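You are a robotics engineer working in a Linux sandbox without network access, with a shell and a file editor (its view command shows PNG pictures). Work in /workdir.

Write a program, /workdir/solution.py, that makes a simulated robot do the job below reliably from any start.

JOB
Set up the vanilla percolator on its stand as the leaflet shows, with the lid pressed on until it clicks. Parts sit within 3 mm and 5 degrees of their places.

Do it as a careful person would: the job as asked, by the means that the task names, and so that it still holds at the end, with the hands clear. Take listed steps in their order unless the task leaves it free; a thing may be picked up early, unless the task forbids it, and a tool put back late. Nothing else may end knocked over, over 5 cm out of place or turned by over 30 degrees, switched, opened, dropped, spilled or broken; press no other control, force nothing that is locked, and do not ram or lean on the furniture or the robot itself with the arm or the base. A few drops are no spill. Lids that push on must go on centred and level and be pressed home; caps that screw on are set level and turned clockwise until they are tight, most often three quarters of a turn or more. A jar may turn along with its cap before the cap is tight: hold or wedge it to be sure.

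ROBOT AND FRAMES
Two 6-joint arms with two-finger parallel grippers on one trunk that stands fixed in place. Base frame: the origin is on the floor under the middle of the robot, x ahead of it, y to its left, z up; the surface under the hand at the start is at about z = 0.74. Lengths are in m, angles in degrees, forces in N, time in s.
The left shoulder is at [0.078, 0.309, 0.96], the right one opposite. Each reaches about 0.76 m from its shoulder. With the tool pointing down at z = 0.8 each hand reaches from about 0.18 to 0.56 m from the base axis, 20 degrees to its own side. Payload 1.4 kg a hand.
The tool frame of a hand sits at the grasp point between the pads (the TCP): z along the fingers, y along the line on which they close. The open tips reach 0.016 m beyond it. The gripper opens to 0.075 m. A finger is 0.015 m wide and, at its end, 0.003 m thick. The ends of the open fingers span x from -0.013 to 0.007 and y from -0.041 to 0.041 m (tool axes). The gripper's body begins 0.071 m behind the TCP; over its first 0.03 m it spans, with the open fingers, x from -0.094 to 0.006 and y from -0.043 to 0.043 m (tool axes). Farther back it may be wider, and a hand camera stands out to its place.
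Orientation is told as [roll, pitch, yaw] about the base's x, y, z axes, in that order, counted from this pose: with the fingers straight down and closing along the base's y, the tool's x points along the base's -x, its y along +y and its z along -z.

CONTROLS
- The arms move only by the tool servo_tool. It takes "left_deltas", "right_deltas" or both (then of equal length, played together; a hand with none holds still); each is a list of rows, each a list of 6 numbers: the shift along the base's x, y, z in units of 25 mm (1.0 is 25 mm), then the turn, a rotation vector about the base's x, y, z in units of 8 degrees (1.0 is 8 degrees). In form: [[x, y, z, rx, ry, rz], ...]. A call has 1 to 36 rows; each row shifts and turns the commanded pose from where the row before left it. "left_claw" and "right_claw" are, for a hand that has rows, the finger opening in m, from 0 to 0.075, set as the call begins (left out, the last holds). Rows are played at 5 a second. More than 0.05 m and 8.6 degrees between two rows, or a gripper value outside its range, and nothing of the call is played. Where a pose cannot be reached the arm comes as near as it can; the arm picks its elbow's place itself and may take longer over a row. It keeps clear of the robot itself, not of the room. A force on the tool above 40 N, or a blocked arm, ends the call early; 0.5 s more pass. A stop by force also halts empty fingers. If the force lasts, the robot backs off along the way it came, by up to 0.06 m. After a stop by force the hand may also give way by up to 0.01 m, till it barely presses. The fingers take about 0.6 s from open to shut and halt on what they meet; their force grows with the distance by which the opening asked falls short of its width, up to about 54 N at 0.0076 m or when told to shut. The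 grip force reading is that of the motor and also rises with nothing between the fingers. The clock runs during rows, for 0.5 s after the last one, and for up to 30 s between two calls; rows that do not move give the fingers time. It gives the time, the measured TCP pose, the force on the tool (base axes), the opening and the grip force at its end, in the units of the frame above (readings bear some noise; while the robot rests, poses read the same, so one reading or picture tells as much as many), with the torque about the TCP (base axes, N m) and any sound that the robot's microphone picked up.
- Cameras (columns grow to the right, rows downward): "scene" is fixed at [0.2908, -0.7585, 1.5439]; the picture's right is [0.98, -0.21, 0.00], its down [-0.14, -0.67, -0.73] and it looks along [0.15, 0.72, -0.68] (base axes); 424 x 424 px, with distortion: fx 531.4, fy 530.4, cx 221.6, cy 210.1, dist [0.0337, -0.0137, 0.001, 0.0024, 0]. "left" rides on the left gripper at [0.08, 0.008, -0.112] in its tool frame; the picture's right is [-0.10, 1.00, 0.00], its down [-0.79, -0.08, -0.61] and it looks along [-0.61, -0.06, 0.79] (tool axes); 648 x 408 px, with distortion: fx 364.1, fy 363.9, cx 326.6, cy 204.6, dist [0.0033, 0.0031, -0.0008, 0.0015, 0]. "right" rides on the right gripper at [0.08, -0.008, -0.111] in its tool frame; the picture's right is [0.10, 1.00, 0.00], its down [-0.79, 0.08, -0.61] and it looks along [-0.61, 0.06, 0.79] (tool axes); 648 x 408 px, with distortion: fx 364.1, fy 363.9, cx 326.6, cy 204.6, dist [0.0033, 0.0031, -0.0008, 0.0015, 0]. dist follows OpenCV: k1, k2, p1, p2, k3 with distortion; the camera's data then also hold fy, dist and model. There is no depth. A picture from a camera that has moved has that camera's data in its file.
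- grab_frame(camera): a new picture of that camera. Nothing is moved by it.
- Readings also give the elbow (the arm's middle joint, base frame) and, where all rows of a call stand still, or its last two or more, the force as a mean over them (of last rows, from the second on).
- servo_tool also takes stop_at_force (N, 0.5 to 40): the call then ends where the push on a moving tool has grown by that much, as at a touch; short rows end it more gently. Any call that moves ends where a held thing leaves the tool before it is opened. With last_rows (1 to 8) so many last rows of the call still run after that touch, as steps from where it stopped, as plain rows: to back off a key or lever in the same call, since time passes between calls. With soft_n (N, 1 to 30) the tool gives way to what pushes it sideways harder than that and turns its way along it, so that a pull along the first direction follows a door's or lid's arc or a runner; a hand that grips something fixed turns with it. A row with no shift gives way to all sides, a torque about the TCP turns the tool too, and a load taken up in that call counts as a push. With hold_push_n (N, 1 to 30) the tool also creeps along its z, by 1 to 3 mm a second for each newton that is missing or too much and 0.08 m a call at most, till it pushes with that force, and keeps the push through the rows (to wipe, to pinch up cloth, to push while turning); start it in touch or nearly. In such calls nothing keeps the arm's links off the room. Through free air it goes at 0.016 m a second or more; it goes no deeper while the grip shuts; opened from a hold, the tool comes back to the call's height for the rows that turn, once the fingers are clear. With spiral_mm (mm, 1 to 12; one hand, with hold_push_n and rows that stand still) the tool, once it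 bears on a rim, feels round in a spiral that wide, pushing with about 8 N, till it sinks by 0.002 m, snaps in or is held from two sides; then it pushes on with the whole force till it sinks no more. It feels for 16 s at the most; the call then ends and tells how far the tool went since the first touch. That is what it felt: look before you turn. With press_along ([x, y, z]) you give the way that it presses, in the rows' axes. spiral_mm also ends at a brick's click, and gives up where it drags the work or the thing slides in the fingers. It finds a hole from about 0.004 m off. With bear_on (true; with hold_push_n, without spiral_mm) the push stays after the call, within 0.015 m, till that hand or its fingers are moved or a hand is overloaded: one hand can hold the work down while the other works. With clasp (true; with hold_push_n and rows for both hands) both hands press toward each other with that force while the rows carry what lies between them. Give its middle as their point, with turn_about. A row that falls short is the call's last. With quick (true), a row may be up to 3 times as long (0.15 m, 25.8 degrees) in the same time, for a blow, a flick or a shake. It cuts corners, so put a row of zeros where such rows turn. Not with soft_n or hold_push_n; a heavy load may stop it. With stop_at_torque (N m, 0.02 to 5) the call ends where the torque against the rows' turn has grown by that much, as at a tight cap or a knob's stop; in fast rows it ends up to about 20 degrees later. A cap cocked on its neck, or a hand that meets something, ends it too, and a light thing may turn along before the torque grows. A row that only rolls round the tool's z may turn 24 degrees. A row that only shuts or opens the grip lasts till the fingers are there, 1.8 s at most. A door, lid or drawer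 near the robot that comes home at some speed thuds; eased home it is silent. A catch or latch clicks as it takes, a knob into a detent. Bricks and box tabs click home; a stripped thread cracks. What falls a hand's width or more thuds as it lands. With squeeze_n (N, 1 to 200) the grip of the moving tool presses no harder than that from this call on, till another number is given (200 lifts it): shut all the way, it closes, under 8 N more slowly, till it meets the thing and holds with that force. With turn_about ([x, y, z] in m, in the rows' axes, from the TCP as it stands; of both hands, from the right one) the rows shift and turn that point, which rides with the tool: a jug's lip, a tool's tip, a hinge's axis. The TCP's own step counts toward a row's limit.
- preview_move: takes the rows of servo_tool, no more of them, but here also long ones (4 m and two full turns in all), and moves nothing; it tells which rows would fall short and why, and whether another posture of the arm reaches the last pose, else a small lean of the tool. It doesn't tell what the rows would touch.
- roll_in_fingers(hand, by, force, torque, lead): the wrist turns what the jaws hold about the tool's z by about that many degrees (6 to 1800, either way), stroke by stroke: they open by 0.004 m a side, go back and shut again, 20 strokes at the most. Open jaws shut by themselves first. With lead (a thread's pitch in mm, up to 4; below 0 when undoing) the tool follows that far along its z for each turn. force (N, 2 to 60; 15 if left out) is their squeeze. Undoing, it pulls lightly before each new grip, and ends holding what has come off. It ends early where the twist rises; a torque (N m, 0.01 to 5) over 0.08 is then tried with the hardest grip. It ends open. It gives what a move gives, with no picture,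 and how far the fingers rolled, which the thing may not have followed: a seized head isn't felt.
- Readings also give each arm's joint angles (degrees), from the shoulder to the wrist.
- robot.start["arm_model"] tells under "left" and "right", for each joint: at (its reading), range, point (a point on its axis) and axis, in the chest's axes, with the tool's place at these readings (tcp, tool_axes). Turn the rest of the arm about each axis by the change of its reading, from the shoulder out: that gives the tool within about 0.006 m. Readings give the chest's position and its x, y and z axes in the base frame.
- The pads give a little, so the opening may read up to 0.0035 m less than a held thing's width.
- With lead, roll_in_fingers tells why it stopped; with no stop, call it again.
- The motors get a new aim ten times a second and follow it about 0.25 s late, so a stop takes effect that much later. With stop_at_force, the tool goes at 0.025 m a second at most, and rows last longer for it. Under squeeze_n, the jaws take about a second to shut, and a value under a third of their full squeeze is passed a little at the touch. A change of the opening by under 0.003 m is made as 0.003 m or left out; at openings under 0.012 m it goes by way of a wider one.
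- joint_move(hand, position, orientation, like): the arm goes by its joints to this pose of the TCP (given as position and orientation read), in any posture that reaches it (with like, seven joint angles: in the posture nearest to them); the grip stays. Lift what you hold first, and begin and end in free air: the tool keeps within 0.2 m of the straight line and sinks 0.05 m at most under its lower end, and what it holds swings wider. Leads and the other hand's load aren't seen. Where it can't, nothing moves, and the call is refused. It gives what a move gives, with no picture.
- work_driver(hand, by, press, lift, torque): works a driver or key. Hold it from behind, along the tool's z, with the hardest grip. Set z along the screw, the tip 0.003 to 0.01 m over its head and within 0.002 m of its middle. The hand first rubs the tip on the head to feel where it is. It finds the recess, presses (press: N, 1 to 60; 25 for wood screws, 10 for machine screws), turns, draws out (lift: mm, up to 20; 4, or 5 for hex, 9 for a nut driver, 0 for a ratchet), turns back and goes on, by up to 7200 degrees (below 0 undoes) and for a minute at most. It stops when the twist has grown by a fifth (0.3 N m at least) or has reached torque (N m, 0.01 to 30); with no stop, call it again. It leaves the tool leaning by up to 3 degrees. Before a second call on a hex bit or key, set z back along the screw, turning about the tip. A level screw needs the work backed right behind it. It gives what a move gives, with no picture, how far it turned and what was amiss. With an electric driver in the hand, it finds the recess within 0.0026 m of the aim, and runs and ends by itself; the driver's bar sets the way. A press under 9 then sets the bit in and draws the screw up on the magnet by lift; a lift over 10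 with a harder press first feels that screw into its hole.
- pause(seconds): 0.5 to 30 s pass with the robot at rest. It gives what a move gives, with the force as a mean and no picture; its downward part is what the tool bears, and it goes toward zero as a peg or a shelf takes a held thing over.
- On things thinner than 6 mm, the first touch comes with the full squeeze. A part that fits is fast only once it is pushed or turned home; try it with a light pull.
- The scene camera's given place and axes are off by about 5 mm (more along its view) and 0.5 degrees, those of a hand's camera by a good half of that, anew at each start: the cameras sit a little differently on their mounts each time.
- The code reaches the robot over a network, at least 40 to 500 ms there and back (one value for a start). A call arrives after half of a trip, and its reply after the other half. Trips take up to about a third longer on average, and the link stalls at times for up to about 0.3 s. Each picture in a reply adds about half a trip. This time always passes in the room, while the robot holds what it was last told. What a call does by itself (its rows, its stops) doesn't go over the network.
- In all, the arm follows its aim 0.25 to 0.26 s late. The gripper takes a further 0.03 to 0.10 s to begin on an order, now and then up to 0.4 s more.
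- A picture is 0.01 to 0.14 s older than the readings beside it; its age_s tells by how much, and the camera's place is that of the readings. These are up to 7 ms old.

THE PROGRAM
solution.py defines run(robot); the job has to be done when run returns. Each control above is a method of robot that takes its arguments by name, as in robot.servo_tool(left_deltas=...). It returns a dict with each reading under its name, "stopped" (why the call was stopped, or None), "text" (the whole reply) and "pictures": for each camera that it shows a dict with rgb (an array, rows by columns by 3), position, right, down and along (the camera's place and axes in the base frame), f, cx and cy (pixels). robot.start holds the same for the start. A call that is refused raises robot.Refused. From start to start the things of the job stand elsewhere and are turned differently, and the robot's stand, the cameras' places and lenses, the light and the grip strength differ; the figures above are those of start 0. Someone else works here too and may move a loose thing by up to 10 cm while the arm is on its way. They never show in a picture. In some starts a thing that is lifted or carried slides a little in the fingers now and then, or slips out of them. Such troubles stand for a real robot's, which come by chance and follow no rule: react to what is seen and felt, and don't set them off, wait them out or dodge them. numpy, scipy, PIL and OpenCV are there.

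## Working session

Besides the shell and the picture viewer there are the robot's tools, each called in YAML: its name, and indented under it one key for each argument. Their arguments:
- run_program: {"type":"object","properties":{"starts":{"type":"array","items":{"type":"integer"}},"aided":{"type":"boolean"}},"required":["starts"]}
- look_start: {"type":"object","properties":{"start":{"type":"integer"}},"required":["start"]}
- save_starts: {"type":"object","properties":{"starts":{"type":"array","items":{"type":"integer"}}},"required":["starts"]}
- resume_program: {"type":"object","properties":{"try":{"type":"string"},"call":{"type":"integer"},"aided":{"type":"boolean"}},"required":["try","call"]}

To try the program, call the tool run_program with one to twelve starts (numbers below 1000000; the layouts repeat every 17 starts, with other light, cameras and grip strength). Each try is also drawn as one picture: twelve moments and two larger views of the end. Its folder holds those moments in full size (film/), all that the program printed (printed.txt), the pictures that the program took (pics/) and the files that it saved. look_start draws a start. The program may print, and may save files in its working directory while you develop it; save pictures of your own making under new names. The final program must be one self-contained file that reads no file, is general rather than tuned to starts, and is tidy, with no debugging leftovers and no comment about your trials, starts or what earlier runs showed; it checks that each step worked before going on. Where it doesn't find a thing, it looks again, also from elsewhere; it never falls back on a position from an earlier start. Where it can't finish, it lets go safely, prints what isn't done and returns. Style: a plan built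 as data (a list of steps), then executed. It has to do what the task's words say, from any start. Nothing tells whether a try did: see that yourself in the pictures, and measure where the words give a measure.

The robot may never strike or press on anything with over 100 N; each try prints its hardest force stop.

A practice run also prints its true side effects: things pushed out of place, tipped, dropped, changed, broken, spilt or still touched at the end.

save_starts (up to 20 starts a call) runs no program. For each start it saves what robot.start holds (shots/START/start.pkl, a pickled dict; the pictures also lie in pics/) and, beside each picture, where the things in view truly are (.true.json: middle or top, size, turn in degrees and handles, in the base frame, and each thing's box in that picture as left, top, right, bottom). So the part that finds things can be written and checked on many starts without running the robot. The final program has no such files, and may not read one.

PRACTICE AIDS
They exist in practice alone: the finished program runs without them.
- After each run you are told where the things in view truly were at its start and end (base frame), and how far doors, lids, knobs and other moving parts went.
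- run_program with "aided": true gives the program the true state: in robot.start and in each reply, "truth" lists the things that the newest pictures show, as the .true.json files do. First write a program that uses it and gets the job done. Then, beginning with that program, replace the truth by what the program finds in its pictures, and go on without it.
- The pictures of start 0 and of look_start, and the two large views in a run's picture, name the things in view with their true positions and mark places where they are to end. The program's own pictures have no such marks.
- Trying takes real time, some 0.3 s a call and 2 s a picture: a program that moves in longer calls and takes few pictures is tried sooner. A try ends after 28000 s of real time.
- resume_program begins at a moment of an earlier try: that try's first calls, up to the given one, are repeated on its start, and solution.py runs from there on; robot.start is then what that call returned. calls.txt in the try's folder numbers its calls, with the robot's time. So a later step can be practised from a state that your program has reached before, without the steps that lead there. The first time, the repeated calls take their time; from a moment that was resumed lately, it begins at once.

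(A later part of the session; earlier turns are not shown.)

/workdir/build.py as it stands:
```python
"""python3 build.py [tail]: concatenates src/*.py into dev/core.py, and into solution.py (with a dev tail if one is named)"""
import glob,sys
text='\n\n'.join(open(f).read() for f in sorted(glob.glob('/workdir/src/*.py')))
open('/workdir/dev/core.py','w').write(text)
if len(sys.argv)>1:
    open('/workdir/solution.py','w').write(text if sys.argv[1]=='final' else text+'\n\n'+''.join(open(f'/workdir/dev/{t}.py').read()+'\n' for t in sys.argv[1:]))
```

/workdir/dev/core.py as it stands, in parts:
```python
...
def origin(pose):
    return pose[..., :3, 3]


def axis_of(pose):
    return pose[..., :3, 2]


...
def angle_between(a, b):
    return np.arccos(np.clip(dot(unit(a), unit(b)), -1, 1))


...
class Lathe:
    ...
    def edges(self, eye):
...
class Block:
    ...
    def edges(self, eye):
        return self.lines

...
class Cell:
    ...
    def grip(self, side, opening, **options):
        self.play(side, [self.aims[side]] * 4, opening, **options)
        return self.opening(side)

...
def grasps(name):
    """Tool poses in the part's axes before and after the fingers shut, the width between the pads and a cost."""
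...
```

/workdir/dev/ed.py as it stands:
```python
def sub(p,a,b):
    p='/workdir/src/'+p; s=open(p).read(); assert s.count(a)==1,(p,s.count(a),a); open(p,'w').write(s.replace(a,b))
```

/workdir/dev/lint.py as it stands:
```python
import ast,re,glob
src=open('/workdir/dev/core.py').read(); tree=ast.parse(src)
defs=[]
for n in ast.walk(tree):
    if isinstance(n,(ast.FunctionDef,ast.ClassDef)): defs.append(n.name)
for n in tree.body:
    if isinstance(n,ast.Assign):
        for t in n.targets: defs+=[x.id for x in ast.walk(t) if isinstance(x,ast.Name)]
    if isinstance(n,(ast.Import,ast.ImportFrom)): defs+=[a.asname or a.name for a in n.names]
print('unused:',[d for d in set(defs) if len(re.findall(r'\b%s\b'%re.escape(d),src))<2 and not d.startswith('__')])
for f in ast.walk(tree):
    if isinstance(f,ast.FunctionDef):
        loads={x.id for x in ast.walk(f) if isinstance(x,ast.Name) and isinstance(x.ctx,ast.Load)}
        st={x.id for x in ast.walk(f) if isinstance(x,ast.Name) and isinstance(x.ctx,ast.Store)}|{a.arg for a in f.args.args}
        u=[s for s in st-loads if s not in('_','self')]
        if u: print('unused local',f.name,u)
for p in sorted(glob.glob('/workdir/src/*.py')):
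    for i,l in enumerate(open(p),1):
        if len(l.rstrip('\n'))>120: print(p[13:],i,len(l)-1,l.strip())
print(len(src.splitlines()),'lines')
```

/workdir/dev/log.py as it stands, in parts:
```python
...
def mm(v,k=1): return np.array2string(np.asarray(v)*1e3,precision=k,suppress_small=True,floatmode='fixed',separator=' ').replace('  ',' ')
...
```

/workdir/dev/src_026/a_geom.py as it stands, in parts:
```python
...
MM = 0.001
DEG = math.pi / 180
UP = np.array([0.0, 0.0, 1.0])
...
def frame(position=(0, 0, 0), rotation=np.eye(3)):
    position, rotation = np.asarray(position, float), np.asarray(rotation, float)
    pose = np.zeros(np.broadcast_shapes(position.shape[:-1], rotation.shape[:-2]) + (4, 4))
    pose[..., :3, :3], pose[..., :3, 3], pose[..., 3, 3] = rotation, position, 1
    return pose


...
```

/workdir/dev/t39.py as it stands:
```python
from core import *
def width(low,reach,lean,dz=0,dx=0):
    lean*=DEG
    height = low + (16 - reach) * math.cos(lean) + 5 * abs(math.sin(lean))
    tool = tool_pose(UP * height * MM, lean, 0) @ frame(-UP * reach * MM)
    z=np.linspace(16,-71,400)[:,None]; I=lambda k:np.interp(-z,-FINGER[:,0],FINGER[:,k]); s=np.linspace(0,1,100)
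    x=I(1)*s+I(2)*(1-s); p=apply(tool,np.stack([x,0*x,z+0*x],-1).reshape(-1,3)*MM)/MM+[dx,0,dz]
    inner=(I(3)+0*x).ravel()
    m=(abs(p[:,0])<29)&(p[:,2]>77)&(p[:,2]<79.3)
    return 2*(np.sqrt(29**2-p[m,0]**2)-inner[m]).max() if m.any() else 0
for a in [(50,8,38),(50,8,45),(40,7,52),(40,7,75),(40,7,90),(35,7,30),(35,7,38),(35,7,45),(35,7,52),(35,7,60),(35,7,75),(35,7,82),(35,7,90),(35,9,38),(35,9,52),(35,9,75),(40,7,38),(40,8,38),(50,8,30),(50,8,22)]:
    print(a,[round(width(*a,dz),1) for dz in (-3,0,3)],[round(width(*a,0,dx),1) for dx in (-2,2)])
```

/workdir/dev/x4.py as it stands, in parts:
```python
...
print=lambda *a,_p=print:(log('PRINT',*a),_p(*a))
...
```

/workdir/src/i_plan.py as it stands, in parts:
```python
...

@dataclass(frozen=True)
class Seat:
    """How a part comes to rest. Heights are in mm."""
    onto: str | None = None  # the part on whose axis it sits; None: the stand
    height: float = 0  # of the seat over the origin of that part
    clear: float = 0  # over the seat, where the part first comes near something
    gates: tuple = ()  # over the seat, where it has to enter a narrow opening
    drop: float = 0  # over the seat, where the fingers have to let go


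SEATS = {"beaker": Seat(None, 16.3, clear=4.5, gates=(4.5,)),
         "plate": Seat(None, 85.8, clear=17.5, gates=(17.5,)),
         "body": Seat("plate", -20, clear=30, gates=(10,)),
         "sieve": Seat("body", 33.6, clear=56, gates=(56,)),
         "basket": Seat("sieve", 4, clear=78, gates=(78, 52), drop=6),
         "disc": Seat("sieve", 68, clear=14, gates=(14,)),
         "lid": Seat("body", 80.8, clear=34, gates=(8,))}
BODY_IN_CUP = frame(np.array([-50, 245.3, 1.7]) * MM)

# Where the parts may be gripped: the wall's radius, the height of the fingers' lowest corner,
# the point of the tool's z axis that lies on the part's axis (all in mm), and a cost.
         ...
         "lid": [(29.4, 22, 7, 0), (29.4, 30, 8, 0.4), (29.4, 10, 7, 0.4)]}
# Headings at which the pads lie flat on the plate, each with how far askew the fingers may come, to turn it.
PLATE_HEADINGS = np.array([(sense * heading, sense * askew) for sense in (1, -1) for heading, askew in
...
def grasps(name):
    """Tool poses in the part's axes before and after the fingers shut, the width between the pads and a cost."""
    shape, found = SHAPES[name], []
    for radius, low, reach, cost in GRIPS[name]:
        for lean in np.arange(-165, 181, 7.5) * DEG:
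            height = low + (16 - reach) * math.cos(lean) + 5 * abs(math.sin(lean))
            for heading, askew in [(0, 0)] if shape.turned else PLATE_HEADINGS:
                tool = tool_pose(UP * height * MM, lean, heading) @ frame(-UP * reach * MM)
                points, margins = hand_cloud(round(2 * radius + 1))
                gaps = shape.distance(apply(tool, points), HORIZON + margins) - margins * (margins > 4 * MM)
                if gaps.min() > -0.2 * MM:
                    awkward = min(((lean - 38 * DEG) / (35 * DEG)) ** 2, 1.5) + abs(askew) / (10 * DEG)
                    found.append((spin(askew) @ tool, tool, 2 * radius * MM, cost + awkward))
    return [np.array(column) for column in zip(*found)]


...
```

```bash
cd /workdir; sed -n 78,175p runs/026_start123/log.txt | cut -c1-170; grep -n "move" dev/log.py
```

```text
  #88 sight_rest plate q0.81 m[139 128]/[155 167] [ 0.4 -0.1 86.1] tilt 0.3 moved [0.3 0.1 0.3] 0.3deg ERR [ 0.4 -0.1 0.3] truetilt 0
===== hang the body in the plate
move body right a75 cost 1.9
-- take
#89 t160 l travel n25 [-210.4 422.8 211.5] lag [ 2.2 0.1 -0.6] F [4.1, -0.4, 1.2] w67.8 
#90 t165 r travel n19 [-162.0 189.6 129.5] lag [0.6 0.2 2.2] F [-0.9, -2.5, -0.8] w75.0 
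  #91 sight_rest body q0.55 m[113]/[196] [-117.5 245.2  17.0] tilt 86.4 moved [-0.3 -0.3 0.2] 0.5deg ERR [-0.6 -0.0 0.8] truetilt 86
#92 t171 r travel n23 [-179.0 243.3  71.8] lag [-3.0 -0.9 1.8] F [-0.7, -1.5, -0.4] w75.0 
#93 t172 r settle n3 [-175.7 245.0  69.2] lag [-2.3 0.5 0.8] F [-0.7, 0.7, -0.5] w75.0 
  #94 sight_rest body q0.43 m[87]/[194] [-116.4 245.6  15.6] tilt 86.6 moved [ 1.1 0.4 -1.4] 0.4deg ERR [ 0.5 0.6 -0.8] truetilt 86
#95 t174 r take n7 [-167.7 248.9  40.4] lag [-1.6 -0.7 3.3] F [-3.5, -5.8, 0.6] w75.0 
  #96 sight_rest body q0.39 m[79]/[194] [-117.1 246.0  16.2] tilt 88.5 moved [0.3 0.2 0.1] 2.0deg ERR [-0.3 0.8 -1.6] truetilt 86
#97 t176 r take n4 [-164.7 251.4  24.1] lag [-1.5 0.0 2.4] F [-2.2, -5.3, 1.6] w75.0 
#98 t178 r grip n4 [-162.1 253.6  26.3] lag [1.2 2.3 4.5] F [0.3, 0.6, 0.5] w53.2 
#99 t182 r take n11 body [-119.8 240.6  36.1] tilt 86.3 lag [ -4.9 -5.6 -13.6] F [-0.3, -0.5, -1.6] w51.6 
  #100 sight_load body q0.45 m[84]/[177] [-119.8 241.6  34.4] tilt 84.7 moved [-0.0 1.0 -1.7] 1.6deg ERR [ 3.1 -0.5 0.5] truetilt 89
TROUBLE the body slipped out of the fingers
#101 t184 r travel n73 [-192.6 206.9 114.1] lag [0.0 0.0 0.0] F [1.9, 2.2, 1.2] w31.6 STOP stopped in row 7 (right hand): the held thing left the tool; the commanded pose
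PRINT Trying to hang the body in the plate: the body slipped out of the fingers.
#103 t193 r travel n37 [-211.6 -237.9 211.9] lag [ 1.1 -0.4 -0.1] F [2.2, 0.0, 0.2] w0.0 
#104 t196 l travel n13 [-242.4 236.0 155.9] lag [ 1.6 -0.3 0.5] F [-1.0, 1.2, 1.2] w74.8 
#106 t201 l travel n21 [-244.7 128.2 133.8] lag [2.0 0.5 0.2] F [-0.4, 1.1, -0.4] w74.8 
  #107 recall body q0.16 m[34 36]/[211 212] [-149.0 199.0  96.9] tilt 82.1 moved [-0.9 -1.0 -2.8] 2.9deg ERR [17.3 82.6 84.1] truetilt 86
identify 2 missing [] hints [] {'basket': '[-101.0 -341.9  14.0] tilt 90.5', 'disc': '[136.4 19.9 -0.0] tilt 0.5', 'lid': '[ 92.3 -253.6  0.1] tilt 0.7', 'sieve': '[-95.1
===== hang the body in the plate
move body left a75 cost 3.3
-- take
#109 t213 l travel n44 [-174.4 150.5 127.9] lag [ 0.6 -0.9 -1.0] F [0.5, 0.0, -0.7] w74.8 
  #110 sight_rest body q0.62 m[130]/[198] [-165.4 129.6  16.1] tilt 86.3 moved [ 0.1 -0.2 -0.3] 0.6deg ERR [0.5 0.5 0.0] truetilt 86
#111 t216 l travel n10 [-219.3 109.9  69.3] lag [ 1.7 -0.7 0.4] F [0.5, -0.4, -0.3] w74.8 
  #112 sight_rest body q0.52 m[107]/[195] [-165.3 129.5  17.2] tilt 87.2 moved [ 0.1 -0.1 1.0] 1.0deg ERR [0.5 0.7 0.4] truetilt 86
#113 t218 l take n7 [-216.2 115.7  39.8] lag [-0.8 -2.7 0.8] F [-0.1, -0.2, 0.8] w74.8 
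#114 t219 l settle n3 [-215.5 118.4  38.2] lag [-0.8 -2.2 0.0] F [-0.2, 0.7, 0.2] w74.8 
  #115 sight_rest body q0.47 m[96]/[193] [-164.5 130.0  17.1] tilt 87.1 moved [0.7 0.4 0.4] 0.5deg ERR [1.4 1.1 0.3] truetilt 86
#116 t221 l take n3 [-211.9 121.2  25.3] lag [ 0.4 -2.7 0.0] F [-0.4, -0.1, 0.6] w74.8 
#117 t223 l grip n4 [-211.6 123.3  24.3] lag [ 0.7 -0.6 -1.0] F [0.8, -0.5, 2.0] w52.9 
#118 t225 l take n10 body [-166.0 133.0  45.4] tilt 86.5 lag [-1.5 1.1 -8.4] F [0.3, -0.7, -2.2] w51.8 
  #119 sight_load body q0.56 m[104]/[175] [-166.4 133.0  43.3] tilt 86.6 moved [-0.5 -0.0 -2.0] 0.3deg ERR [1.5 1.8 0.9] truetilt 86
TROUBLE the body slipped out of the fingers
#120 t229 l travel n66 [-228.2 141.5 117.1] lag [0.0 0.0 0.0] F [0.6, -3.0, 0.3] w5.3 STOP stopped in row 6 (left hand): the held thing left the tool; the commanded pose 
PRINT Trying to hang the body in the plate: the body slipped out of the fingers.
#121 t236 l travel n31 [-270.3 183.1 153.6] lag [ 0.1 0.2 -1.8] F [-0.1, 0.6, -1.4] w75.0 
#123 t241 l travel n21 [-283.5  88.7 145.3] lag [-0.2 0.7 -0.5] F [-0.9, 1.1, -0.9] w75.0 
  #124 recall body q0.18 m[26 52]/[240 195] [-182.7 147.4 105.5] tilt 84.7 moved [-0.5 -0.6 -1.6] 2.0deg ERR [ -49.8 -116.0  90.7] truetilt 86
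  #124 recall body q0.44 m[64]/[136] [-17.6 -6.0 52.2] tilt 16.1 moved [-18.1 -5.9 -14.0] 16.2deg ERR [ 170.2 -258.0  76.0] truetilt 86
identify 2 missing ['body'] hints ['[ 37. 433. 15.]'] {'basket': '[-101.0 -341.9  14.0] tilt 90.5', 'disc': '[136.4 19.9 -0.0] tilt 0.5', 'lid': '[ 92.3 -253.6  0.1] tilt
#125 t248 l travel n25 [-22.3 449.3 151.1] lag [-0.9 0.7 0.2] F [-2.5, -1.0, -0.5] w75.0 
#127 t253 l travel n23 [ 26.8 355.1 140.0] lag [-1.1 0.4 -1.3] F [-7.6, 2.0, -1.1] w75.0 
  #128 recall body q0.26 m[54]/[197] [-181.8 147.6 105.5] tilt 85.0 moved [ 0.4 -0.4 -1.6] 1.8deg ERR [ -48.9 -115.7  90.4] truetilt 86
  #128 recall body q0.38 m[32]/[74] [-12.7  3.3 62.0] tilt 12.9 moved [-13.2  3.5 -4.1] 13.1deg ERR [ 174.3 -254.9  86.5] truetilt 86
identify 3 missing ['body'] hints ['[39. -3. 38.]'] {'basket': '[-101.0 -341.9  14.0] tilt 90.5', 'disc': '[136.4 19.9 -0.0] tilt 0.5', 'lid': '[ 92.3 -253.6  0.1] tilt 0
#129 t258 l travel n19 [-211.9 422.0 211.2] lag [ 0.6 -0.5 -0.7] F [1.1, -0.5, 0.5] w75.0 
#130 t262 r travel n13 [-129.6 -54.0 202.1] lag [-0.4 -2.3 -0.5] F [-0.3, 0.2, 0.0] w75.0 
#132 t264 r travel n8 [-174.0 -113.7 174.8] lag [ 1.2 0.1 -0.5] F [2.2, 0.7, 1.0] w75.0 
#134 t267 r travel n12 [-169.8 -301.8 174.6] lag [ 0.6 -0.0 -0.7] F [-0.5, 0.7, -0.7] w75.0 
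#136 t269 r travel n8 [-116.2 -219.0 175.2] lag [-0.2 -0.5 -1.9] F [2.6, 0.1, 0.9] w75.0 
#138 t272 r travel n9 [ -42.7 -297.3 166.2] lag [-1.6 1.4 0.8] F [-1.5, -0.1, -0.6] w75.0 
#140 t275 r travel n13 [-14.3 -92.2 152.0] lag [ 0.3 -2.7 -0.6] F [-3.4, -1.2, 0.1] w75.0 
#142 t279 r travel n15 [-210.7 -238.9 210.4] lag [ 2.1 -1.4 -1.6] F [-0.1, -0.3, 0.6] w75.0 
#143 t284 l travel n21 [-105.1  85.7 197.0] lag [ 1.2 0.4 -0.4] F [4.1, -2.4, 1.6] w75.0 
#145 t286 l travel n8 [-183.8 143.3 161.3] lag [ 0.6 0.2 -1.8] F [2.8, -1.8, 0.2] w75.0 
#147 t289 l travel n12 [-175.0 321.0 166.8] lag [-0.7 -1.6 -2.5] F [1.7, 0.0, -0.5] w75.0 
#149 t292 l travel n8 [-112.4 256.1 170.8] lag [-1.9 0.8 -0.9] F [-1.2, 1.6, -0.3] w75.0 
#151 t294 l travel n8 [-44.1 336.4 159.5] lag [-1.6 -0.8 -0.8] F [-1.0, 0.4, 0.0] w75.0 
#153 t297 l travel n13 [-16.5 127.4 133.6] lag [-0.1 0.4 1.7] F [-0.4, 1.2, 0.0] w75.0 
  #154 recall body q0.09 m[12  5]/[129  53] [-182.2 148.2 107.2] tilt 86.5 moved [0.0 0.2 0.0] 0.5deg 
  #154 recall body q0.23 m[50 62 15]/[199 209 130] [-0.2 -0.2 65.0] tilt 2.3 moved [-0.7 -0.1 -1.2] 2.0deg 
identify 12 missing ['body'] hints ['[-177. 257.  19.]'] {'basket': '[-101.0 -341.9  14.0] tilt 90.5', 'disc': '[136.4 19.9 -0.0] tilt 0.5', 'lid': '[ 92.3 -253.6  0.1] t
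#155 t304 l travel n17 [-250.6 196.0 130.4] lag [ 0.1 -0.7 -2.4] F [1.4, -0.8, -0.2] w75.0 
#157 t309 l travel n21 [-241.2 326.7 131.6] lag [-0.3 -1.2 -1.2] F [-0.2, -0.3, 0.2] w75.0 
  #158 recall body q0.12 m[22  4]/[155  51] [-182.1 147.0 109.1] tilt 87.4 moved [ 0.1 -1.0 1.9] 1.2deg ERR [ -49.3 -116.6  92.1] truetilt 86
  #158 recall body q0.38 m[27]/[60] [ 0.6 0.2 65.9] tilt 1.7 moved [ 0.0 0.4 -0.2] 1.6deg ERR [ 176.4 -258.5  91.5] truetilt 86
identify 3 missing [] hints [] {'basket': '[-101.0 -341.9  14.0] tilt 90.5', 'disc': '[136.4 19.9 -0.0] tilt 0.5', 'lid': '[ 92.3 -253.6  0.1] tilt 0.7', 'sieve': '[-95.1
===== hang the body in the plate
move body left a52 cost 5.0
-- take
#159 t313 l travel n8 [-202.5 293.9 127.8] lag [-0.9 -0.5 -1.3] F [-0.3, 0.5, -0.3] w75.0 
  #160 sight_rest body q0.65 m[158]/[233] [-158.2 216.6  16.6] tilt 87.7 moved [ 0.7 -0.1 -0.5] 0.5deg ERR [ 0.1 -0.9 -0.6] truetilt 86
#161 t315 l travel n9 [-199.8 295.1  60.7] lag [ 0.7 -0.2 -1.4] F [0.9, 0.7, -0.6] w75.0 
  #162 sight_rest body q0.70 m[143]/[193] [-158.0 216.3  16.1] tilt 86.7 moved [ 0.2 -0.3 -0.6] 1.0deg ERR [ 0.5 -1.2 -0.4] truetilt 86
#163 t317 l take n7 [-191.7 280.4  36.2] lag [-1.9 0.2 -0.9] F [-2.8, 1.9, 1.9] w75.0 
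#164 t319 l settle n3 [-189.0 279.1  36.7] lag [-0.7 -1.0 -0.4] F [-1.4, -0.2, 0.1] w75.0 
  #165 sight_rest body q0.71 m[134]/[177] [-157.9 216.1  15.9] tilt 86.6 moved [ 0.5 -0.4 -0.2] 0.1deg ERR [ 0.7 -1.4 -0.5] truetilt 86
#166 t320 l take n3 [-185.5 272.6  25.4] lag [-1.8 -0.9 -0.7] F [1.4, 0.7, 0.5] w75.0 
#167 t322 l grip n4 [-184.6 272.7  25.3] lag [-0.9 -0.8 -0.8] F [-0.6, 0.2, 0.0] w50.8 
#168 t325 l take n10 body [-163.9 217.9  45.6] tilt 85.6 lag [-6.9 1.6 -7.3] F [-0.5, 0.8, -2.3] w50.8 
  #169 sight_load body q0.77 m[136]/[167] [-162.6 218.5  44.9] tilt 85.4 moved [ 1.3 0.6 -0.6] 0.2deg ERR [ 1.1 -0.9 -0.5] truetilt 85
#171 t339 l travel n63 body [ 0.5  4.9 107.3] tilt 1.8 lag [ 0.1  3.2 -10.8] F [-1.4, 1.1, -2.0] w50.8 
#172 t340 l settle n3 body [ -0.4  0.6 110.0] tilt 0.8 lag [ -0.2  2.5 -14.8] F [-3.4, 0.2, -2.7] w50.8 
#173 t344 r travel n15 [-114.5 -18.3 186.6] lag [ 1.5 -0.8 0.5] F [0.3, -0.2, 0.7] w75.0 
  #175 views plate q0.76 m[ 37 139]/[ 48 175] [ 0.5 -0.0 86.1] tilt 0.5 moved [ 0.1 0.1 -0.1] 0.3deg ERR [ 0.5 -0.0 0.2] truetilt 0
  #175 sight_load body q0.64 m[114  98]/[153 169] [ -2.4 -8.6 109.7] tilt 5.1 moved [-1.9 -9.2 -0.6] 5.4deg ERR [-0.7 1.0 0.1] truetilt 6
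#176 t346 l hover n6 body [ -0.6  0.5 107.7] tilt 0.5 lag [-0.6 3.0 -8.1] F [-2.9, 1.6, -2.3] w50.8 
#177 t347 l settle n3 body [ -0.4 -0.0 102.5] tilt 0.4 lag [ -1.0  2.7 -10.6] F [5.2, -2.8, -0.9] w50.8 
#178 t348 l settle n3 body [ 0.8 -1.0 105.0] tilt 0.3 lag [ -0.4  1.8 -10.7] F [-1.2, 0.9, -0.4] w50.8 
#179 t350 l sink n3 body [ 0.3 -1.6 98.9] tilt 0.1 lag [-1.0 1.3 -8.2] F [8.8, -4.3, -1.0] w50.8 
#180 t351 l sink n4 body [ 0.4 -0.3 88.3] tilt 0.3 lag [-0.9 1.7 -8.7] F [2.2, -0.5, -0.7] w50.8 
#181 t352 l hover n3 body [-0.9 -0.2 79.4] tilt 0.3 lag [-2.3 1.7 -9.5] F [0.8, -1.0, 0.2] w50.8 
23:    log('  #%d %s %s q%.2f m%s/%s'%(CELL[0].robot.n,who,name,fit.quality,fit.matched.round().astype(int),fit.shown),pose_txt(fit.pose),'moved',mm(origin(fit.pose)-origin(pose)),'%.1fdeg'%(angle_between(axis_of(pose),axis_of(fit.pose))/DEG),truth_txt(name,fit.pose))
37:wrap(G,'best_move',lambda m,a,b,*x,**k:x or k or log('move',a.name,m and '%s a%.0f cost %.1f'%(m.side,angle_between(axis_of(inverse(m.hold.grip)),-UP)/DEG,m.cost)))
```

```bash
cd /workdir; grep -H -A1 "TROUBLE the .* slipped" runs/0*/log.txt | grep -v TROUBLE | grep -v '^--' | cut -c1-190; grep -H "TROUBLE the .* slipped" runs/0*/log.txt | cut -c1-100; sed -n 92,175p runs/022_start95/log.txt | grep -E "grip|take n|sight_load|TROUBLE|STOP|move" | cut -c1-180
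```

```text
runs/016_start54/log.txt-#110 t236 l travel n58 [-79.0 318.9 126.3] lag [0.0 0.0 0.0] F [-4.6, 0.9, -0.1] w13.2 STOP stopped in row 34 (left hand): the held thing left the tool; the commande
runs/016_start54/log.txt-#202 t403 r travel n34 [ 18.6 -245.5 156.9] lag [0.0 0.0 0.0] F [-4.4, 2.4, -0.4] w17.7 STOP stopped in row 6 (right hand): the held thing left the tool; the command
runs/016_start65/log.txt-#45 t98 r travel n28 [-89.5 167.8 142.6] lag [0.0 0.0 0.0] F [-2.6, -2.3, -0.9] w27.3 STOP stopped in row 7 (right hand): the held thing left the tool; the commanded
runs/020_start81/log.txt-#136 t289 r travel n24 [-102.0  83.3 233.8] lag [0.0 0.0 0.0] F [-0.6, -0.3, -0.5] w0.0 STOP stopped in row 11 (right hand): the held thing left the tool; the comman
runs/021_start99/log.txt-#73 t152 l take n9 [ 77.0 204.4 50.1] lag [0.0 0.0 0.0] F [-7.5, 1.0, 0.6] w5.0 STOP stopped in row 9 (left hand): the held thing left the tool; the commanded pose i
runs/022_start87/log.txt-#140 t252 l take n10 [-110.6 -98.4 105.3] lag [0.0 0.0 0.0] F [-0.7, -0.4, -3.4] w0.0 STOP stopped in row 9 (left hand): the held thing left the tool; the commanded 
runs/022_start95/log.txt-#113 t245 l travel n69 [-129.6 409.2 113.7] lag [0.0 0.0 0.0] F [-0.8, -0.6, 0.2] w33.7 STOP stopped in row 7 (left hand): the held thing left the tool; the commande
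runs/022_start95/log.txt-#148 t319 l take n10 [-53.3 159.8 65.2] lag [0.0 0.0 0.0] F [4.3, -3.4, -0.6] w27.7 STOP stopped in row 10 (left hand): the held thing left the tool; the commanded p
runs/022_start99/log.txt-#213 t377 r take n10 [-95.7 34.1 109.9] lag [0.0 0.0 0.0] F [0.8, 1.8, -1.0] w0.0 STOP stopped in row 10 (right hand): the held thing left the tool; the commanded po
runs/025_start105/log.txt-#181 t338 r take n9 [ 25.1 -245.4  97.7] lag [0.0 0.0 0.0] F [3.2, 0.8, 0.4] w0.0 STOP stopped in row 9 (right hand): the held thing left the tool; the commanded po
runs/025_start118/log.txt-#38 t81 l travel n39 [-75.8 162.2 138.2] lag [0.0 0.0 0.0] F [1.7, -1.1, -1.0] w23.7 STOP stopped in row 6 (left hand): the held thing left the tool; the commanded 
runs/026_start120/log.txt-#68 t158 l travel n38 [-69.1 161.0 118.9] lag [0.0 0.0 0.0] F [-0.9, 0.7, 0.8] w0.0 STOP stopped in row 4 (left hand): the held thing left the tool; the commanded p
runs/026_start123/log.txt-#101 t184 r travel n73 [-192.6 206.9 114.1] lag [0.0 0.0 0.0] F [1.9, 2.2, 1.2] w31.6 STOP stopped in row 7 (right hand): the held thing left the tool; the commande
runs/026_start123/log.txt-#120 t229 l travel n66 [-228.2 141.5 117.1] lag [0.0 0.0 0.0] F [0.6, -3.0, 0.3] w5.3 STOP stopped in row 6 (left hand): the held thing left the tool; the commanded
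runs/016_start54/log.txt:TROUBLE the body slipped out of the fingers
runs/016_start54/log.txt:TROUBLE the basket slipped out of the fingers
runs/016_start65/log.txt:TROUBLE the beaker slipped out of the fingers
runs/020_start81/log.txt:TROUBLE the sieve slipped out of the fingers
runs/021_start99/log.txt:TROUBLE the plate slipped out of the fingers
runs/022_start87/log.txt:TROUBLE the sieve slipped out of the fingers
runs/022_start95/log.txt:TROUBLE the body slipped out of the fingers
runs/022_start95/log.txt:TROUBLE the body slipped out of the fingers
runs/022_start99/log.txt:TROUBLE the sieve slipped out of the fingers
runs/025_start105/log.txt:TROUBLE the basket slipped out of the fingers
runs/025_start118/log.txt:TROUBLE the beaker slipped out of the fingers
runs/026_start120/log.txt:TROUBLE the beaker slipped out of the fingers
runs/026_start123/log.txt:TROUBLE the body slipped out of the fingers
runs/026_start123/log.txt:TROUBLE the body slipped out of the fingers
move body left a75 cost 1.7
  #103 sight_rest body q0.55 m[114]/[198] [-84.8 354.8 15.4] tilt 85.1 moved [-0.1 0.9 0.1] 0.7deg ERR [0.3 1.2 0.2] truetilt 86
  #105 sight_rest body q0.51 m[105]/[197] [-84.4 354.7 16.9] tilt 87.0 moved [ 0.5 -0.1 1.5] 1.9deg ERR [0.6 1.2 0.3] truetilt 86
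#106 t232 l take n7 [-82.0 407.1 42.4] lag [2.2 1.4 2.5] F [-0.2, 0.4, 0.7] w74.7 
  #108 sight_rest body q0.50 m[102]/[193] [-84.2 353.9 17.0] tilt 86.8 moved [ 0.2 -0.8 0.1] 0.1deg ERR [0.8 0.5 0.5] truetilt 86
#109 t236 l take n3 [-83.6 403.1 26.9] lag [1.6 1.3 2.9] F [0.0, 0.4, 1.1] w74.7 
#110 t239 l grip n4 [-83.2 401.1 26.1] lag [ 2.0 -0.7 2.2] F [-0.3, -0.1, 0.5] w53.6 
#111 t242 l take n10 body [-88.1 354.2 46.8] tilt 86.8 lag [-2.0 0.9 -5.5] F [0.0, -0.6, -2.3] w53.6 
  #112 sight_load body q0.59 m[113]/[182] [-86.9 353.6 45.8] tilt 86.7 moved [ 1.2 -0.6 -1.1] 1.3deg ERR [1.1 0.1 0.4] truetilt 86
TROUBLE the body slipped out of the fingers
#113 t245 l travel n69 [-129.6 409.2 113.7] lag [0.0 0.0 0.0] F [-0.8, -0.6, 0.2] w33.7 STOP stopped in row 7 (left hand): the held thing left the tool; the commanded pose is now t
  #117 recall body q0.19 m[42 26]/[194 154] [-131.6 363.3 104.5] tilt 86.5 moved [-2.1 1.5 1.0] 2.7deg ERR [-134.6  64.8  88.3] truetilt 86
move body left a90 cost 2.0
  #119 sight_rest body q0.56 m[116]/[197] [-29.9 316.7 12.4] tilt 82.9 moved [ 0.9 0.9 -2.6] 2.5deg ERR [ 0.1 0.8 -1.1] truetilt 86
  #121 sight_rest body q0.49 m[99]/[193] [-29.3 317.1 11.5] tilt 82.5 moved [ 0.6 0.3 -0.9] 0.5deg ERR [ 0.6 1.2 -1.7] truetilt 86
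#122 t267 l take n7 [ 14.0 348.9 44.0] lag [ 2.1 -0.9 4.1] F [7.6, -1.7, -0.2] w75.0 
  #124 sight_rest body q0.47 m[94]/[188] [-29.1 317.0 13.4] tilt 84.4 moved [ 0.0 -0.4 2.2] 2.0deg ERR [ 0.8 1.4 -1.2] truetilt 86
#125 t270 l take n3 [ 11.9 350.0 25.3] lag [ 0.4 -1.2 3.1] F [0.5, -0.5, 0.5] w75.0 
#126 t273 l grip n4 [ 12.0 350.6 24.6] lag [ 0.5 -0.6 2.4] F [-0.2, -0.6, 0.7] w50.8 
#127 t276 l take n10 body [-34.2 318.3 36.7] tilt 83.6 lag [-3.5 0.2 -9.2] F [0.6, 0.0, -1.5] w50.8 
  #128 sight_load body q0.43 m[75]/[166] [-33.4 320.7 40.2] tilt 90.3 moved [0.8 2.4 3.5] 6.8deg ERR [ 2.2 0.5 -3.0] truetilt 87
  #131 sight_load body q0.62 m[107]/[163] [-103.2 160.1  39.7] tilt 78.8 moved [ 1.2 -0.4 -3.0] 7.5deg ERR [-0.4 0.4 0.4] truetilt 79
#135 t296 l grip n4 [-53.0 159.7 33.3] lag [ 0.1 0.4 -0.4] F [1.0, -0.7, -0.5] w64.7 
  #137 sight_rest body q0.67 m[138]/[195] [-104.1 157.2  24.4] tilt 86.6 moved [-0.9 -2.7 0.6] 0.6deg ERR [0.4 1.0 0.0] truetilt 86
TROUBLE the body needs a new grip
PRINT Trying to hang the body in the plate: the body needs a new grip.
move body left a90 cost 2.0
  #139 sight_rest body q0.67 m[139]/[199] [-104.5 157.0  24.0] tilt 86.1 moved [-0.3 -0.2 -0.4] 0.6deg ERR [0.0 0.7 0.0] truetilt 86
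  #141 sight_rest body q0.67 m[137]/[194] [-104.7 157.3  24.7] tilt 86.7 moved [-0.2 0.2 0.7] 0.6deg ERR [-0.2 0.8 0.2] truetilt 86
#142 t308 l take n7 [-50.7 162.2 51.1] lag [0.3 1.9 2.1] F [-2.0, 1.4, -0.1] w74.7 
  #144 sight_rest body q0.65 m[128]/[188] [-104.6 157.0  24.4] tilt 86.5 moved [-0.0 -0.2 0.0] 0.1deg ERR [-0.1 0.7 0.1] truetilt 86
#145 t312 l take n3 [-48.7 157.7 36.6] lag [1.8 1.1 3.1] F [-0.1, 0.9, -0.2] w74.7 
#147 t316 l grip n4 [-51.4 157.8 33.7] lag [0.2 1.0 1.3] F [0.8, -1.3, 1.1] w51.2 
TROUBLE the body slipped out of the fingers
#148 t319 l take n10 [-53.3 159.8 65.2] lag [0.0 0.0 0.0] F [4.3, -3.4, -0.6] w27.7 STOP stopped in row 10 (left hand): the held thing left the tool; the commanded pose is now the 
  #152 recall body q0.36 m[102  43]/[198 197] [-113.9 159.1  39.9] tilt 90.9 moved [ -7.3 -0.0 -16.7] 4.0deg ERR [-9.4 4.3 12.2] truetilt 86
  #152 recall body q0.22 m[30  6]/[127  30] [ 2.5 -2.1 68.0] tilt 1.4 moved [ 2.1 -1.6 1.9] 0.9deg ERR [ 61.8 -154.3  85.6] truetilt 86
move body left a90 cost 3.5
  #154 sight_rest body q0.68 m[142]/[198] [-104.6 153.7  23.9] tilt 86.0 moved [-0.1 0.2 0.3] 0.1deg ERR [-0.1 0.2 0.0] truetilt 86
  #156 sight_rest body q0.68 m[139]/[193] [-104.1 153.7  24.5] tilt 86.7 moved [0.5 0.0 0.5] 0.7deg ERR [0.4 0.4 0.0] truetilt 86
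#157 t339 l take n7 [-49.0 157.4 50.1] lag [ 1.8 -0.0 1.4] F [-2.0, 1.1, 0.9] w75.0 
  #160 sight_rest body q0.64 m[129]/[192] [-104.8 153.7  24.4] tilt 86.6 moved [-0.6 -0.0 0.3] 0.2deg ERR [-0.3 0.2 0.1] truetilt 86
#161 t344 l take n3 [-51.0 155.4 34.8] lag [1.5 1.9 0.8] F [-0.7, 0.8, 0.4] w75.0 
#162 t347 l grip n4 [-52.0 154.0 33.8] lag [ 0.5 0.5 -0.2] F [-2.1, 2.9, -0.4] w52.1 
#163 t350 l take n10 body [-108.9 155.6  48.0] tilt 87.8 lag [ -1.9  3.0 -13.8] F [0.5, 0.0, -1.7] w51.7 
  #164 sight_load body q0.59 m[108]/[171] [-108.8 156.0  48.5] tilt 89.3 moved [0.1 0.3 0.5] 1.5deg ERR [-0.2 0.5 0.1] truetilt 89
```

```bash
cd /workdir; export OMP_NUM_THREADS=1 OPENBLAS_NUM_THREADS=1; sed -n 1,30p src/a_geom.py; cd dev; python3 - <<'E'
from ed import *
s=open('/workdir/src/i_plan.py').read()
a=s.index('# Where the parts may be gripped'); b=s.index('# Headings at which the pads')
new='''
@dataclass(frozen=True)
class Grip:
    """Where a part may be gripped. Lengths are in mm."""
    radius: float  # of the wall between the pads
    low: float  # the height of the fingers' lowest corner
    reach: float  # the point of the tool's z axis that lies on the part's axis
    cost: float = 0
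    least_lean: float = -165  # in degrees; leaning less, the fingers' edges would catch on a flange


GRIPS = {"beaker": [Grip(24.2, 34, 7), Grip(24.2, 42, 8, 0.4), Grip(24, 22, 7, 0.4)],
         "plate": [Grip(27.9, -2.5, 9), Grip(27.9, 1.5, 9, 0.6)],
         "body": [Grip(26, 50, 8), Grip(26, 35, 7, least_lean=75), Grip(26, 40, 7, 1)],
         "sieve": [Grip(5.9, 63, 9), Grip(5.9, 68, 10, 0.5), Grip(5.9, 40, 10, 1)],
         "basket": [Grip(22, 50, 9), Grip(22, 53, 9, 0.6), Grip(22, 24, 7, 1)],
         "disc": [Grip(12, 4.7, 10)],
         "lid": [Grip(29.4, 22, 7), Grip(29.4, 30, 8, 0.4), Grip(29.4, 10, 7, 0.4)]}
'''
s=s[:a]+new+s[b:]
open('/workdir/src/i_plan.py','w').write(s)
sub('i_plan.py','''    for radius, low, reach, cost in GRIPS[name]:
        for lean in np.arange(-165, 181, 7.5) * DEG:
            height = low + (16 - reach) * math.cos(lean) + 5 * abs(math.sin(lean))''','''    for grip in GRIPS[name]:
        for lean in np.arange(grip.least_lean, 181, 7.5) * DEG:
            height = grip.low + (16 - grip.reach) * math.cos(lean) + 5 * abs(math.sin(lean))''')
sub('i_plan.py','frame(-UP * reach * MM)','frame(-UP * grip.reach * MM)')
sub('i_plan.py','round(2 * radius + 1)','round(2 * grip.radius + 1)')
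sub('i_plan.py','2 * radius * MM, cost + awkward','2 * grip.radius * MM, grip.cost + awkward')
E
cd ..; sed -n 15,45p src/i_plan.py; python3 build.py; cd dev; (SHOW=body python3 t10.py 0 1 3 4 10 14 0 2 > /tmp/a0.txt 2>&1 &  SHOW=body python3 t10.py 3 1 3 4 10 14 5 6 > /tmp/a3.txt 2>&1; wait); cat /tmp/a0.txt /tmp/a3.txt
```

```text
import math
from collections import Counter
from collections.abc import Callable
from contextlib import contextmanager
from dataclasses import dataclass
from functools import cache

import cv2
import numpy as np
from scipy.spatial import ConvexHull
from scipy.spatial.transform import Rotation

MM = 0.001
DEG = math.pi / 180
UP = np.array([0.0, 0.0, 1.0])


# ---------------------------------------------------------------- rigid motions
# Poses are 4 x 4 matrices. The helpers also take stacks of them.

def length(v):
    return np.linalg.norm(v, axis=-1)


def unit(v):
    v = np.asarray(v, float)
    return v / np.maximum(length(v), 1e-12)[..., None]


def dot(a, b):
         "plate": Seat(None, 85.8, clear=17.5, gates=(17.5,)),
         "body": Seat("plate", -20, clear=30, gates=(10,)),
         "sieve": Seat("body", 33.6, clear=56, gates=(56,)),
         "basket": Seat("sieve", 4, clear=78, gates=(78, 52), drop=6),
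         "disc": Seat("sieve", 68, clear=14, gates=(14,)),
         "lid": Seat("body", 80.8, clear=34, gates=(8,))}
BODY_IN_CUP = frame(np.array([-50, 245.3, 1.7]) * MM)


@dataclass(frozen=True)
class Grip:
    """Where a part may be gripped. Lengths are in mm."""
    radius: float  # of the wall between the pads
    low: float  # the height of the fingers' lowest corner
    reach: float  # the point of the tool's z axis that lies on the part's axis
    cost: float = 0
    least_lean: float = -165  # in degrees; leaning less, the fingers' edges would catch on a flange


GRIPS = {"beaker": [Grip(24.2, 34, 7), Grip(24.2, 42, 8, 0.4), Grip(24, 22, 7, 0.4)],
         "plate": [Grip(27.9, -2.5, 9), Grip(27.9, 1.5, 9, 0.6)],
         "body": [Grip(26, 50, 8), Grip(26, 35, 7, least_lean=75), Grip(26, 40, 7, 1)],
         "sieve": [Grip(5.9, 63, 9), Grip(5.9, 68, 10, 0.5), Grip(5.9, 40, 10, 1)],
         "basket": [Grip(22, 50, 9), Grip(22, 53, 9, 0.6), Grip(22, 24, 7, 1)],
         "disc": [Grip(12, 4.7, 10)],
         "lid": [Grip(29.4, 22, 7), Grip(29.4, 30, 8, 0.4), Grip(29.4, 10, 7, 0.4)]}
# Headings at which the pads lie flat on the plate, each with how far askew the fingers may come, to turn it.
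PLATE_HEADINGS = np.array([(sense * heading, sense * askew) for sense in (1, -1) for heading, askew in
                           [(73, -16), (73, -8), (73, 0), (90, 0), (107, 0), (107, 8), (107, 16)]]) * DEG
SPINS = spin(np.arange(36) * 10 * DEG)
APPROACH = 45 * MM
1 bod l a82 h57 k0 c1.8 | RELAY dis r a30 h21 k0 c1.2 to [-180.    0.   -2.] [-0.  0.  1.] | press r 20 3s
3 bod l a82 h57 k0 c2.6 | press r 20 2s
4 bod r a82 h57 k0 c2.5 | RELAY bas r a120 h46 k0 c1.9 to [ -60. -280.   22.] [1. 0. 0.] | dis r a45 h20 k0 c2.9 | press r 20 3s
10 bod l a82 h57 k0 c1.8 | press r 20 2s
14 RELAY pla l a52 h15 k0 c4.5 to [-180.  120.   -3.] [0. 0. 1.] | RELAY bod l a38 h56 k0 c1.3 to [-50. 245.  46.] [0. 0. 1.] | bas r a82 h57 k0 c3.4 | press r 24 4s
0 bod l a38 h56 k0 c1.0 | press r 22 2s
2 bod l a38 h56 k0 c1.0 | bas r a-75 h59 k0 c6.4 | press l 26 3s
1 bod l a82 h57 k0 c1.8 | RELAY dis r a30 h21 k0 c1.1 to [-180.    0.   -2.] [-0.  0.  1.] | press r 20 3s
3 bod l a82 h57 k0 c2.6 | press r 20 2s
4 bod r a82 h57 k0 c2.5 | RELAY bas r a120 h46 k0 c1.9 to [ -60. -280.   22.] [1. 0. 0.] | press r 20 3s
10 bod l a82 h57 k0 c1.8 | press r 20 2s
14 pla l a52 h11 k0 c3.0 | RELAY bod l a38 h56 k0 c1.3 to [-50. 245.  46.] [0. 0. 1.] | bas r a82 h57 k0 c3.4 | press r 22 3s
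5 bod l a38 h56 k0 c1.0 | RELAY dis l a52 h18 k0 c3.3 to [-180.    0.   -2.] [-0.  0.  1.] | press l 32 2s
6 bod r a38 h56 k0 c1.0 | press r 20 3s
```

```bash
cd /workdir/dev; cat >> t39.py <<'E'
print()
c,h,w,cost=grasps('body')
for T in h:
    lean=angle_between(axis_of(T),-UP)/DEG*np.sign(-T[2,0]); print('%.0f/h%.0f'%(lean,origin(T)[2]*1e3),end=' ')
print()
for lo,re in (50,8),(44,8),(40,7),(40,9),(37,8),(35,7):
    print(lo,re,' '.join('%d:%.0f'%(l,width(lo,re,l,1.5)) for l in np.arange(-165,181,7.5)))
E
sed -i 's/^for a in \[(50,8,38)/for a in [] and [(50,8,38)/' t39.py; python3 t39.py
```

```text
-165/h36 -158/h37 -150/h39 -142/h40 -135/h42 -128/h44 -120/h46 -112/h48 -105/h51 -98/h53 -90/h55 -82/h57 -75/h59 -68/h61 -60/h62 -52/h64 -45/h65 -30/h66 82/h57 90/h55 98/h53 105/h51 112/h48 120/h46 128/h44 135/h42 142/h40 150/h39 158/h37 165/h36 173/h35 180/h34 75/h44 82/h42 90/h40 98/h38 105/h36 112/h33 120/h31 128/h29 135/h27 142/h25 150/h24 158/h22 165/h21 173/h20 180/h19 -165/h26 -158/h27 -150/h29 -142/h30 -135/h32 -128/h34 -120/h36 -112/h38 -105/h41 -98/h43 -90/h45 -82/h47 -75/h49 -68/h51 -60/h52 -52/h54 -45/h55 -38/h56 -30/h56 -8/h57 0/h56 8/h57 38/h56 75/h49 82/h47 90/h45 98/h43 105/h41 112/h38 120/h36 128/h34 135/h32 142/h30 150/h29 158/h27 165/h26 173/h25 180/h24 
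50 8 -165:0 -157:0 -150:0 -142:0 -135:0 -127:0 -120:0 -112:0 -105:0 -97:0 -90:0 -82:0 -75:0 -67:0 -60:41 -52:50 -45:54 -37:56 -30:57 -22:57 -15:57 -7:57 0:57 7:57 15:57 22:58 30:58 37:58 45:58 52:58 60:58 67:58 75:58 82:57 90:55 97:48 105:29 112:0 120:0 127:0 135:0 142:0 150:0 157:0 165:0 172:0 180:0
44 8 -165:0 -157:0 -150:0 -142:0 -135:0 -127:0 -120:0 -112:0 -105:0 -97:0 -90:0 -82:0 -75:0 -67:0 -60:0 -52:37 -45:47 -37:52 -30:55 -22:56 -15:56 -7:56 0:56 7:56 15:56 22:57 30:57 37:57 45:58 52:58 60:58 67:58 75:57 82:54 90:47 97:31 105:0 112:0 120:0 127:0 135:0 142:0 150:0 157:0 165:0 172:0 180:0
40 7 -165:0 -157:0 -150:0 -142:0 -135:0 -127:0 -120:0 -112:0 -105:0 -97:0 -90:0 -82:0 -75:0 -67:0 -60:0 -52:25 -45:42 -37:49 -30:53 -22:55 -15:55 -7:55 0:55 7:55 15:55 22:56 30:56 37:56 45:57 52:57 60:58 67:57 75:56 82:51 90:42 97:14 105:0 112:0 120:0 127:0 135:0 142:0 150:0 157:0 165:0 172:0 180:0
40 9 -165:0 -157:0 -150:0 -142:0 -135:0 -127:0 -120:0 -112:0 -105:0 -97:0 -90:0 -82:0 -75:0 -67:0 -60:0 -52:18 -45:40 -37:48 -30:52 -22:54 -15:55 -7:55 0:55 7:55 15:56 22:56 30:56 37:57 45:57 52:58 60:58 67:57 75:54 82:49 90:38 97:0 105:0 112:0 120:0 127:0 135:0 142:0 150:0 157:0 165:0 172:0 180:0
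37 8 -165:0 -157:0 -150:0 -142:0 -135:0 -127:0 -120:0 -112:0 -105:0 -97:0 -90:0 -82:0 -75:0 -67:0 -60:0 -52:0 -45:34 -37:45 -30:51 -22:53 -15:55 -7:55 0:55 7:55 15:55 22:55 30:56 37:56 45:57 52:57 60:57 67:56 75:54 82:47 90:33 97:0 105:0 112:0 120:0 127:0 135:0 142:0 150:0 157:0 165:0 172:0 180:0
35 7 -165:0 -157:0 -150:0 -142:0 -135:0 -127:0 -120:0 -112:0 -105:0 -97:0 -90:0 -82:0 -75:0 -67:0 -60:0 -52:0 -45:31 -37:44 -30:50 -22:53 -15:54 -7:55 0:55 7:55 15:55 22:55 30:55 37:56 45:56 52:57 60:57 67:56 75:53 82:47 90:30 97:0 105:0 112:0 120:0 127:0 135:0 142:0 150:0 157:0 165:0 172:0 180:0
```

```bash
cd /workdir; export OMP_NUM_THREADS=1 OPENBLAS_NUM_THREADS=1; cd dev; python3 - <<'E'
from ed import *
sub('i_plan.py','''    least_lean: float = -165  # in degrees; leaning less, the fingers' edges would catch on a flange
''','''    leans: tuple = (-165, 180)  # the range of the tool's lean from the part's axis, in degrees
''')
sub('i_plan.py','''GRIPS = {"beaker"''','''# The body is taken by its flange only while it hangs upright; when it lies, the fingers keep to its wall.
GRIPS = {"beaker"''')
sub('i_plan.py','[Grip(26, 50, 8), Grip(26, 35, 7, least_lean=75), Grip(26, 40, 7, 1)]','[Grip(26, 50, 8, leans=(-165, 40)), Grip(26, 40, 7, leans=(82.5, 180)), Grip(26, 40, 7, 1.2)]')
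sub('i_plan.py','np.arange(grip.least_lean, 181, 7.5)','np.arange(grip.leans[0], grip.leans[1] + 1, 7.5)')
E
cd ..; python3 build.py; cd dev; (SHOW=body python3 t10.py 0 1 3 4 10 14 0 2 > /tmp/a0.txt 2>&1 &  SHOW=body python3 t10.py 3 1 3 4 10 14 5 6 > /tmp/a3.txt 2>&1; wait); cat /tmp/a0.txt /tmp/a3.txt; python3 lint.py
```

```text
1 bod l a82 h47 k0 c2.0 | RELAY dis r a30 h21 k0 c1.2 to [-180.    0.   -2.] [-0.  0.  1.] | press r 20 3s
3 bod l a75 h49 k0 c3.2 | press r 20 2s
4 bod r a82 h47 k0 c2.8 | RELAY bas r a120 h46 k0 c1.9 to [ -60. -280.   22.] [1. 0. 0.] | dis r a45 h20 k0 c2.9 | press r 20 3s
10 bod l a82 h47 k0 c2.1 | press r 20 2s
14 RELAY pla l a52 h15 k0 c4.5 to [-180.  120.   -3.] [0. 0. 1.] | RELAY bod l a38 h56 k0 c1.5 to [-50. 245.  46.] [0. 0. 1.] | bas r a82 h57 k0 c3.4 | press r 24 4s
0 bod l a38 h56 k0 c1.2 | press r 22 2s
2 bod l a38 h56 k0 c1.2 | bas r a-75 h59 k0 c6.4 | press l 26 3s
1 bod l a82 h47 k0 c2.0 | RELAY dis r a30 h21 k0 c1.1 to [-180.    0.   -2.] [-0.  0.  1.] | press r 20 3s
3 bod l a75 h49 k0 c3.2 | press r 20 2s
4 bod r a82 h47 k0 c2.9 | RELAY bas r a120 h46 k0 c1.9 to [ -60. -280.   22.] [1. 0. 0.] | press r 20 3s
10 bod l a82 h47 k0 c2.1 | press r 20 2s
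14 pla l a52 h11 k0 c3.0 | RELAY bod l a38 h56 k0 c1.5 to [-50. 245.  46.] [0. 0. 1.] | bas r a82 h57 k0 c3.4 | press r 22 3s
5 bod l a38 h56 k0 c1.2 | RELAY dis l a52 h18 k0 c3.3 to [-180.    0.   -2.] [-0.  0.  1.] | press l 32 2s
6 bod r a38 h56 k0 c1.2 | press r 20 3s
unused: []
unused local edges ['eye']
2369 lines
```

```bash
cd /workdir; export OMP_NUM_THREADS=1 OPENBLAS_NUM_THREADS=1; cd dev; python3 - <<'E'
from ed import *
sub('i_plan.py','[Grip(26, 50, 8, leans=(-165, 40)), Grip(26, 40, 7, leans=(82.5, 180)), Grip(26, 40, 7, 1.2)]','''[Grip(26, 40, 7, leans=(-165, 40)), Grip(26, 50, 8, leans=(-165, -50)),
                  Grip(26, 40, 7, leans=(82.5, 180)), Grip(26, 35, 8, 0.2, leans=(75, 90))]''')
sub('i_plan.py','# The body is taken by its flange only while it hangs upright; when it lies, the fingers keep to its wall.','# At the leans that are left out for the body, the fingers would catch its flange with their edges.')
E
cd ..; python3 build.py; cd dev; (SHOW=body python3 t10.py 0 1 3 4 10 14 0 2 > /tmp/a0.txt 2>&1 &  SHOW=body python3 t10.py 3 1 3 4 10 14 5 6 > /tmp/a3.txt 2>&1; wait); cat /tmp/a0.txt /tmp/a3.txt; SHOW=body python3 t10.py -3 1 3 4 10; python3 lint.py
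```

```text
1 bod l a82 h47 k0 c2.0 | RELAY dis r a30 h21 k0 c1.2 to [-180.    0.   -2.] [-0.  0.  1.] | press r 20 3s
3 bod l a82 h47 k0 c3.3 | press r 20 2s
4 bod r a82 h47 k0 c2.8 | RELAY bas r a120 h46 k0 c1.9 to [ -60. -280.   22.] [1. 0. 0.] | dis r a45 h20 k0 c2.9 | press r 20 3s
10 bod l a82 h47 k0 c2.1 | press r 20 2s
14 RELAY pla l a52 h15 k0 c4.5 to [-180.  120.   -3.] [0. 0. 1.] | RELAY bod l a38 h56 k0 c0.3 to [-50. 245.  46.] [0. 0. 1.] | bas r a82 h57 k0 c3.4 | press r 24 4s
0 bod l a38 h56 k0 c0.0 | press r 22 2s
2 bod l a38 h56 k0 c0.0 | bas r a-75 h59 k0 c6.4 | press l 26 3s
1 bod l a82 h47 k0 c2.0 | RELAY dis r a30 h21 k0 c1.1 to [-180.    0.   -2.] [-0.  0.  1.] | press r 20 3s
3 bod l a82 h47 k0 c3.3 | press r 20 3s
4 bod r a82 h47 k0 c2.9 | RELAY bas r a120 h46 k0 c1.9 to [ -60. -280.   22.] [1. 0. 0.] | press r 20 3s
10 bod l a82 h47 k0 c2.1 | press r 20 2s
14 pla l a52 h11 k0 c3.0 | RELAY bod l a38 h56 k0 c0.3 to [-50. 245.  46.] [0. 0. 1.] | bas r a82 h57 k0 c3.4 | press r 22 3s
5 bod l a38 h56 k0 c0.0 | RELAY dis l a52 h18 k0 c3.3 to [-180.    0.   -2.] [-0.  0.  1.] | press l 32 2s
6 bod r a38 h56 k0 c0.0 | press r 20 3s
1 bod l a82 h47 k0 c2.0 | RELAY dis r a38 h20 k0 c1.3 to [-180.   -0.   -2.] [ 0. -0.  1.] | press r 20 3s
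3 pla l a45 h12 k0 c2.6 | bod l a82 h47 k0 c3.3 | press r 20 2s
4 bod r a82 h47 k0 c2.9 | RELAY bas r a120 h46 k0 c1.9 to [ -60. -240.   22.] [1. 0. 0.] | RELAY dis r a45 h20 k0 c2.0 to [-20. 160.   6.] [0. 0. 1.] | press r 20 3s
10 bod l a82 h47 k0 c2.1 | press r 20 2s
unused: []
unused local edges ['eye']
2370 lines
```

```bash
cd /workdir; export OMP_NUM_THREADS=1 OPENBLAS_NUM_THREADS=1; cd dev; python3 - <<'E'
from ed import *
sub('i_plan.py','# At the leans that are left out for the body, the fingers would catch its flange with their edges.','# At the leans that are left out for the body, it would be held by no more than its flange when it lies.')
E
cd ..; python3 build.py state rec log x4; python3 -c "import ast;ast.parse(open('solution.py').read())"
```

```text
(no output)
```

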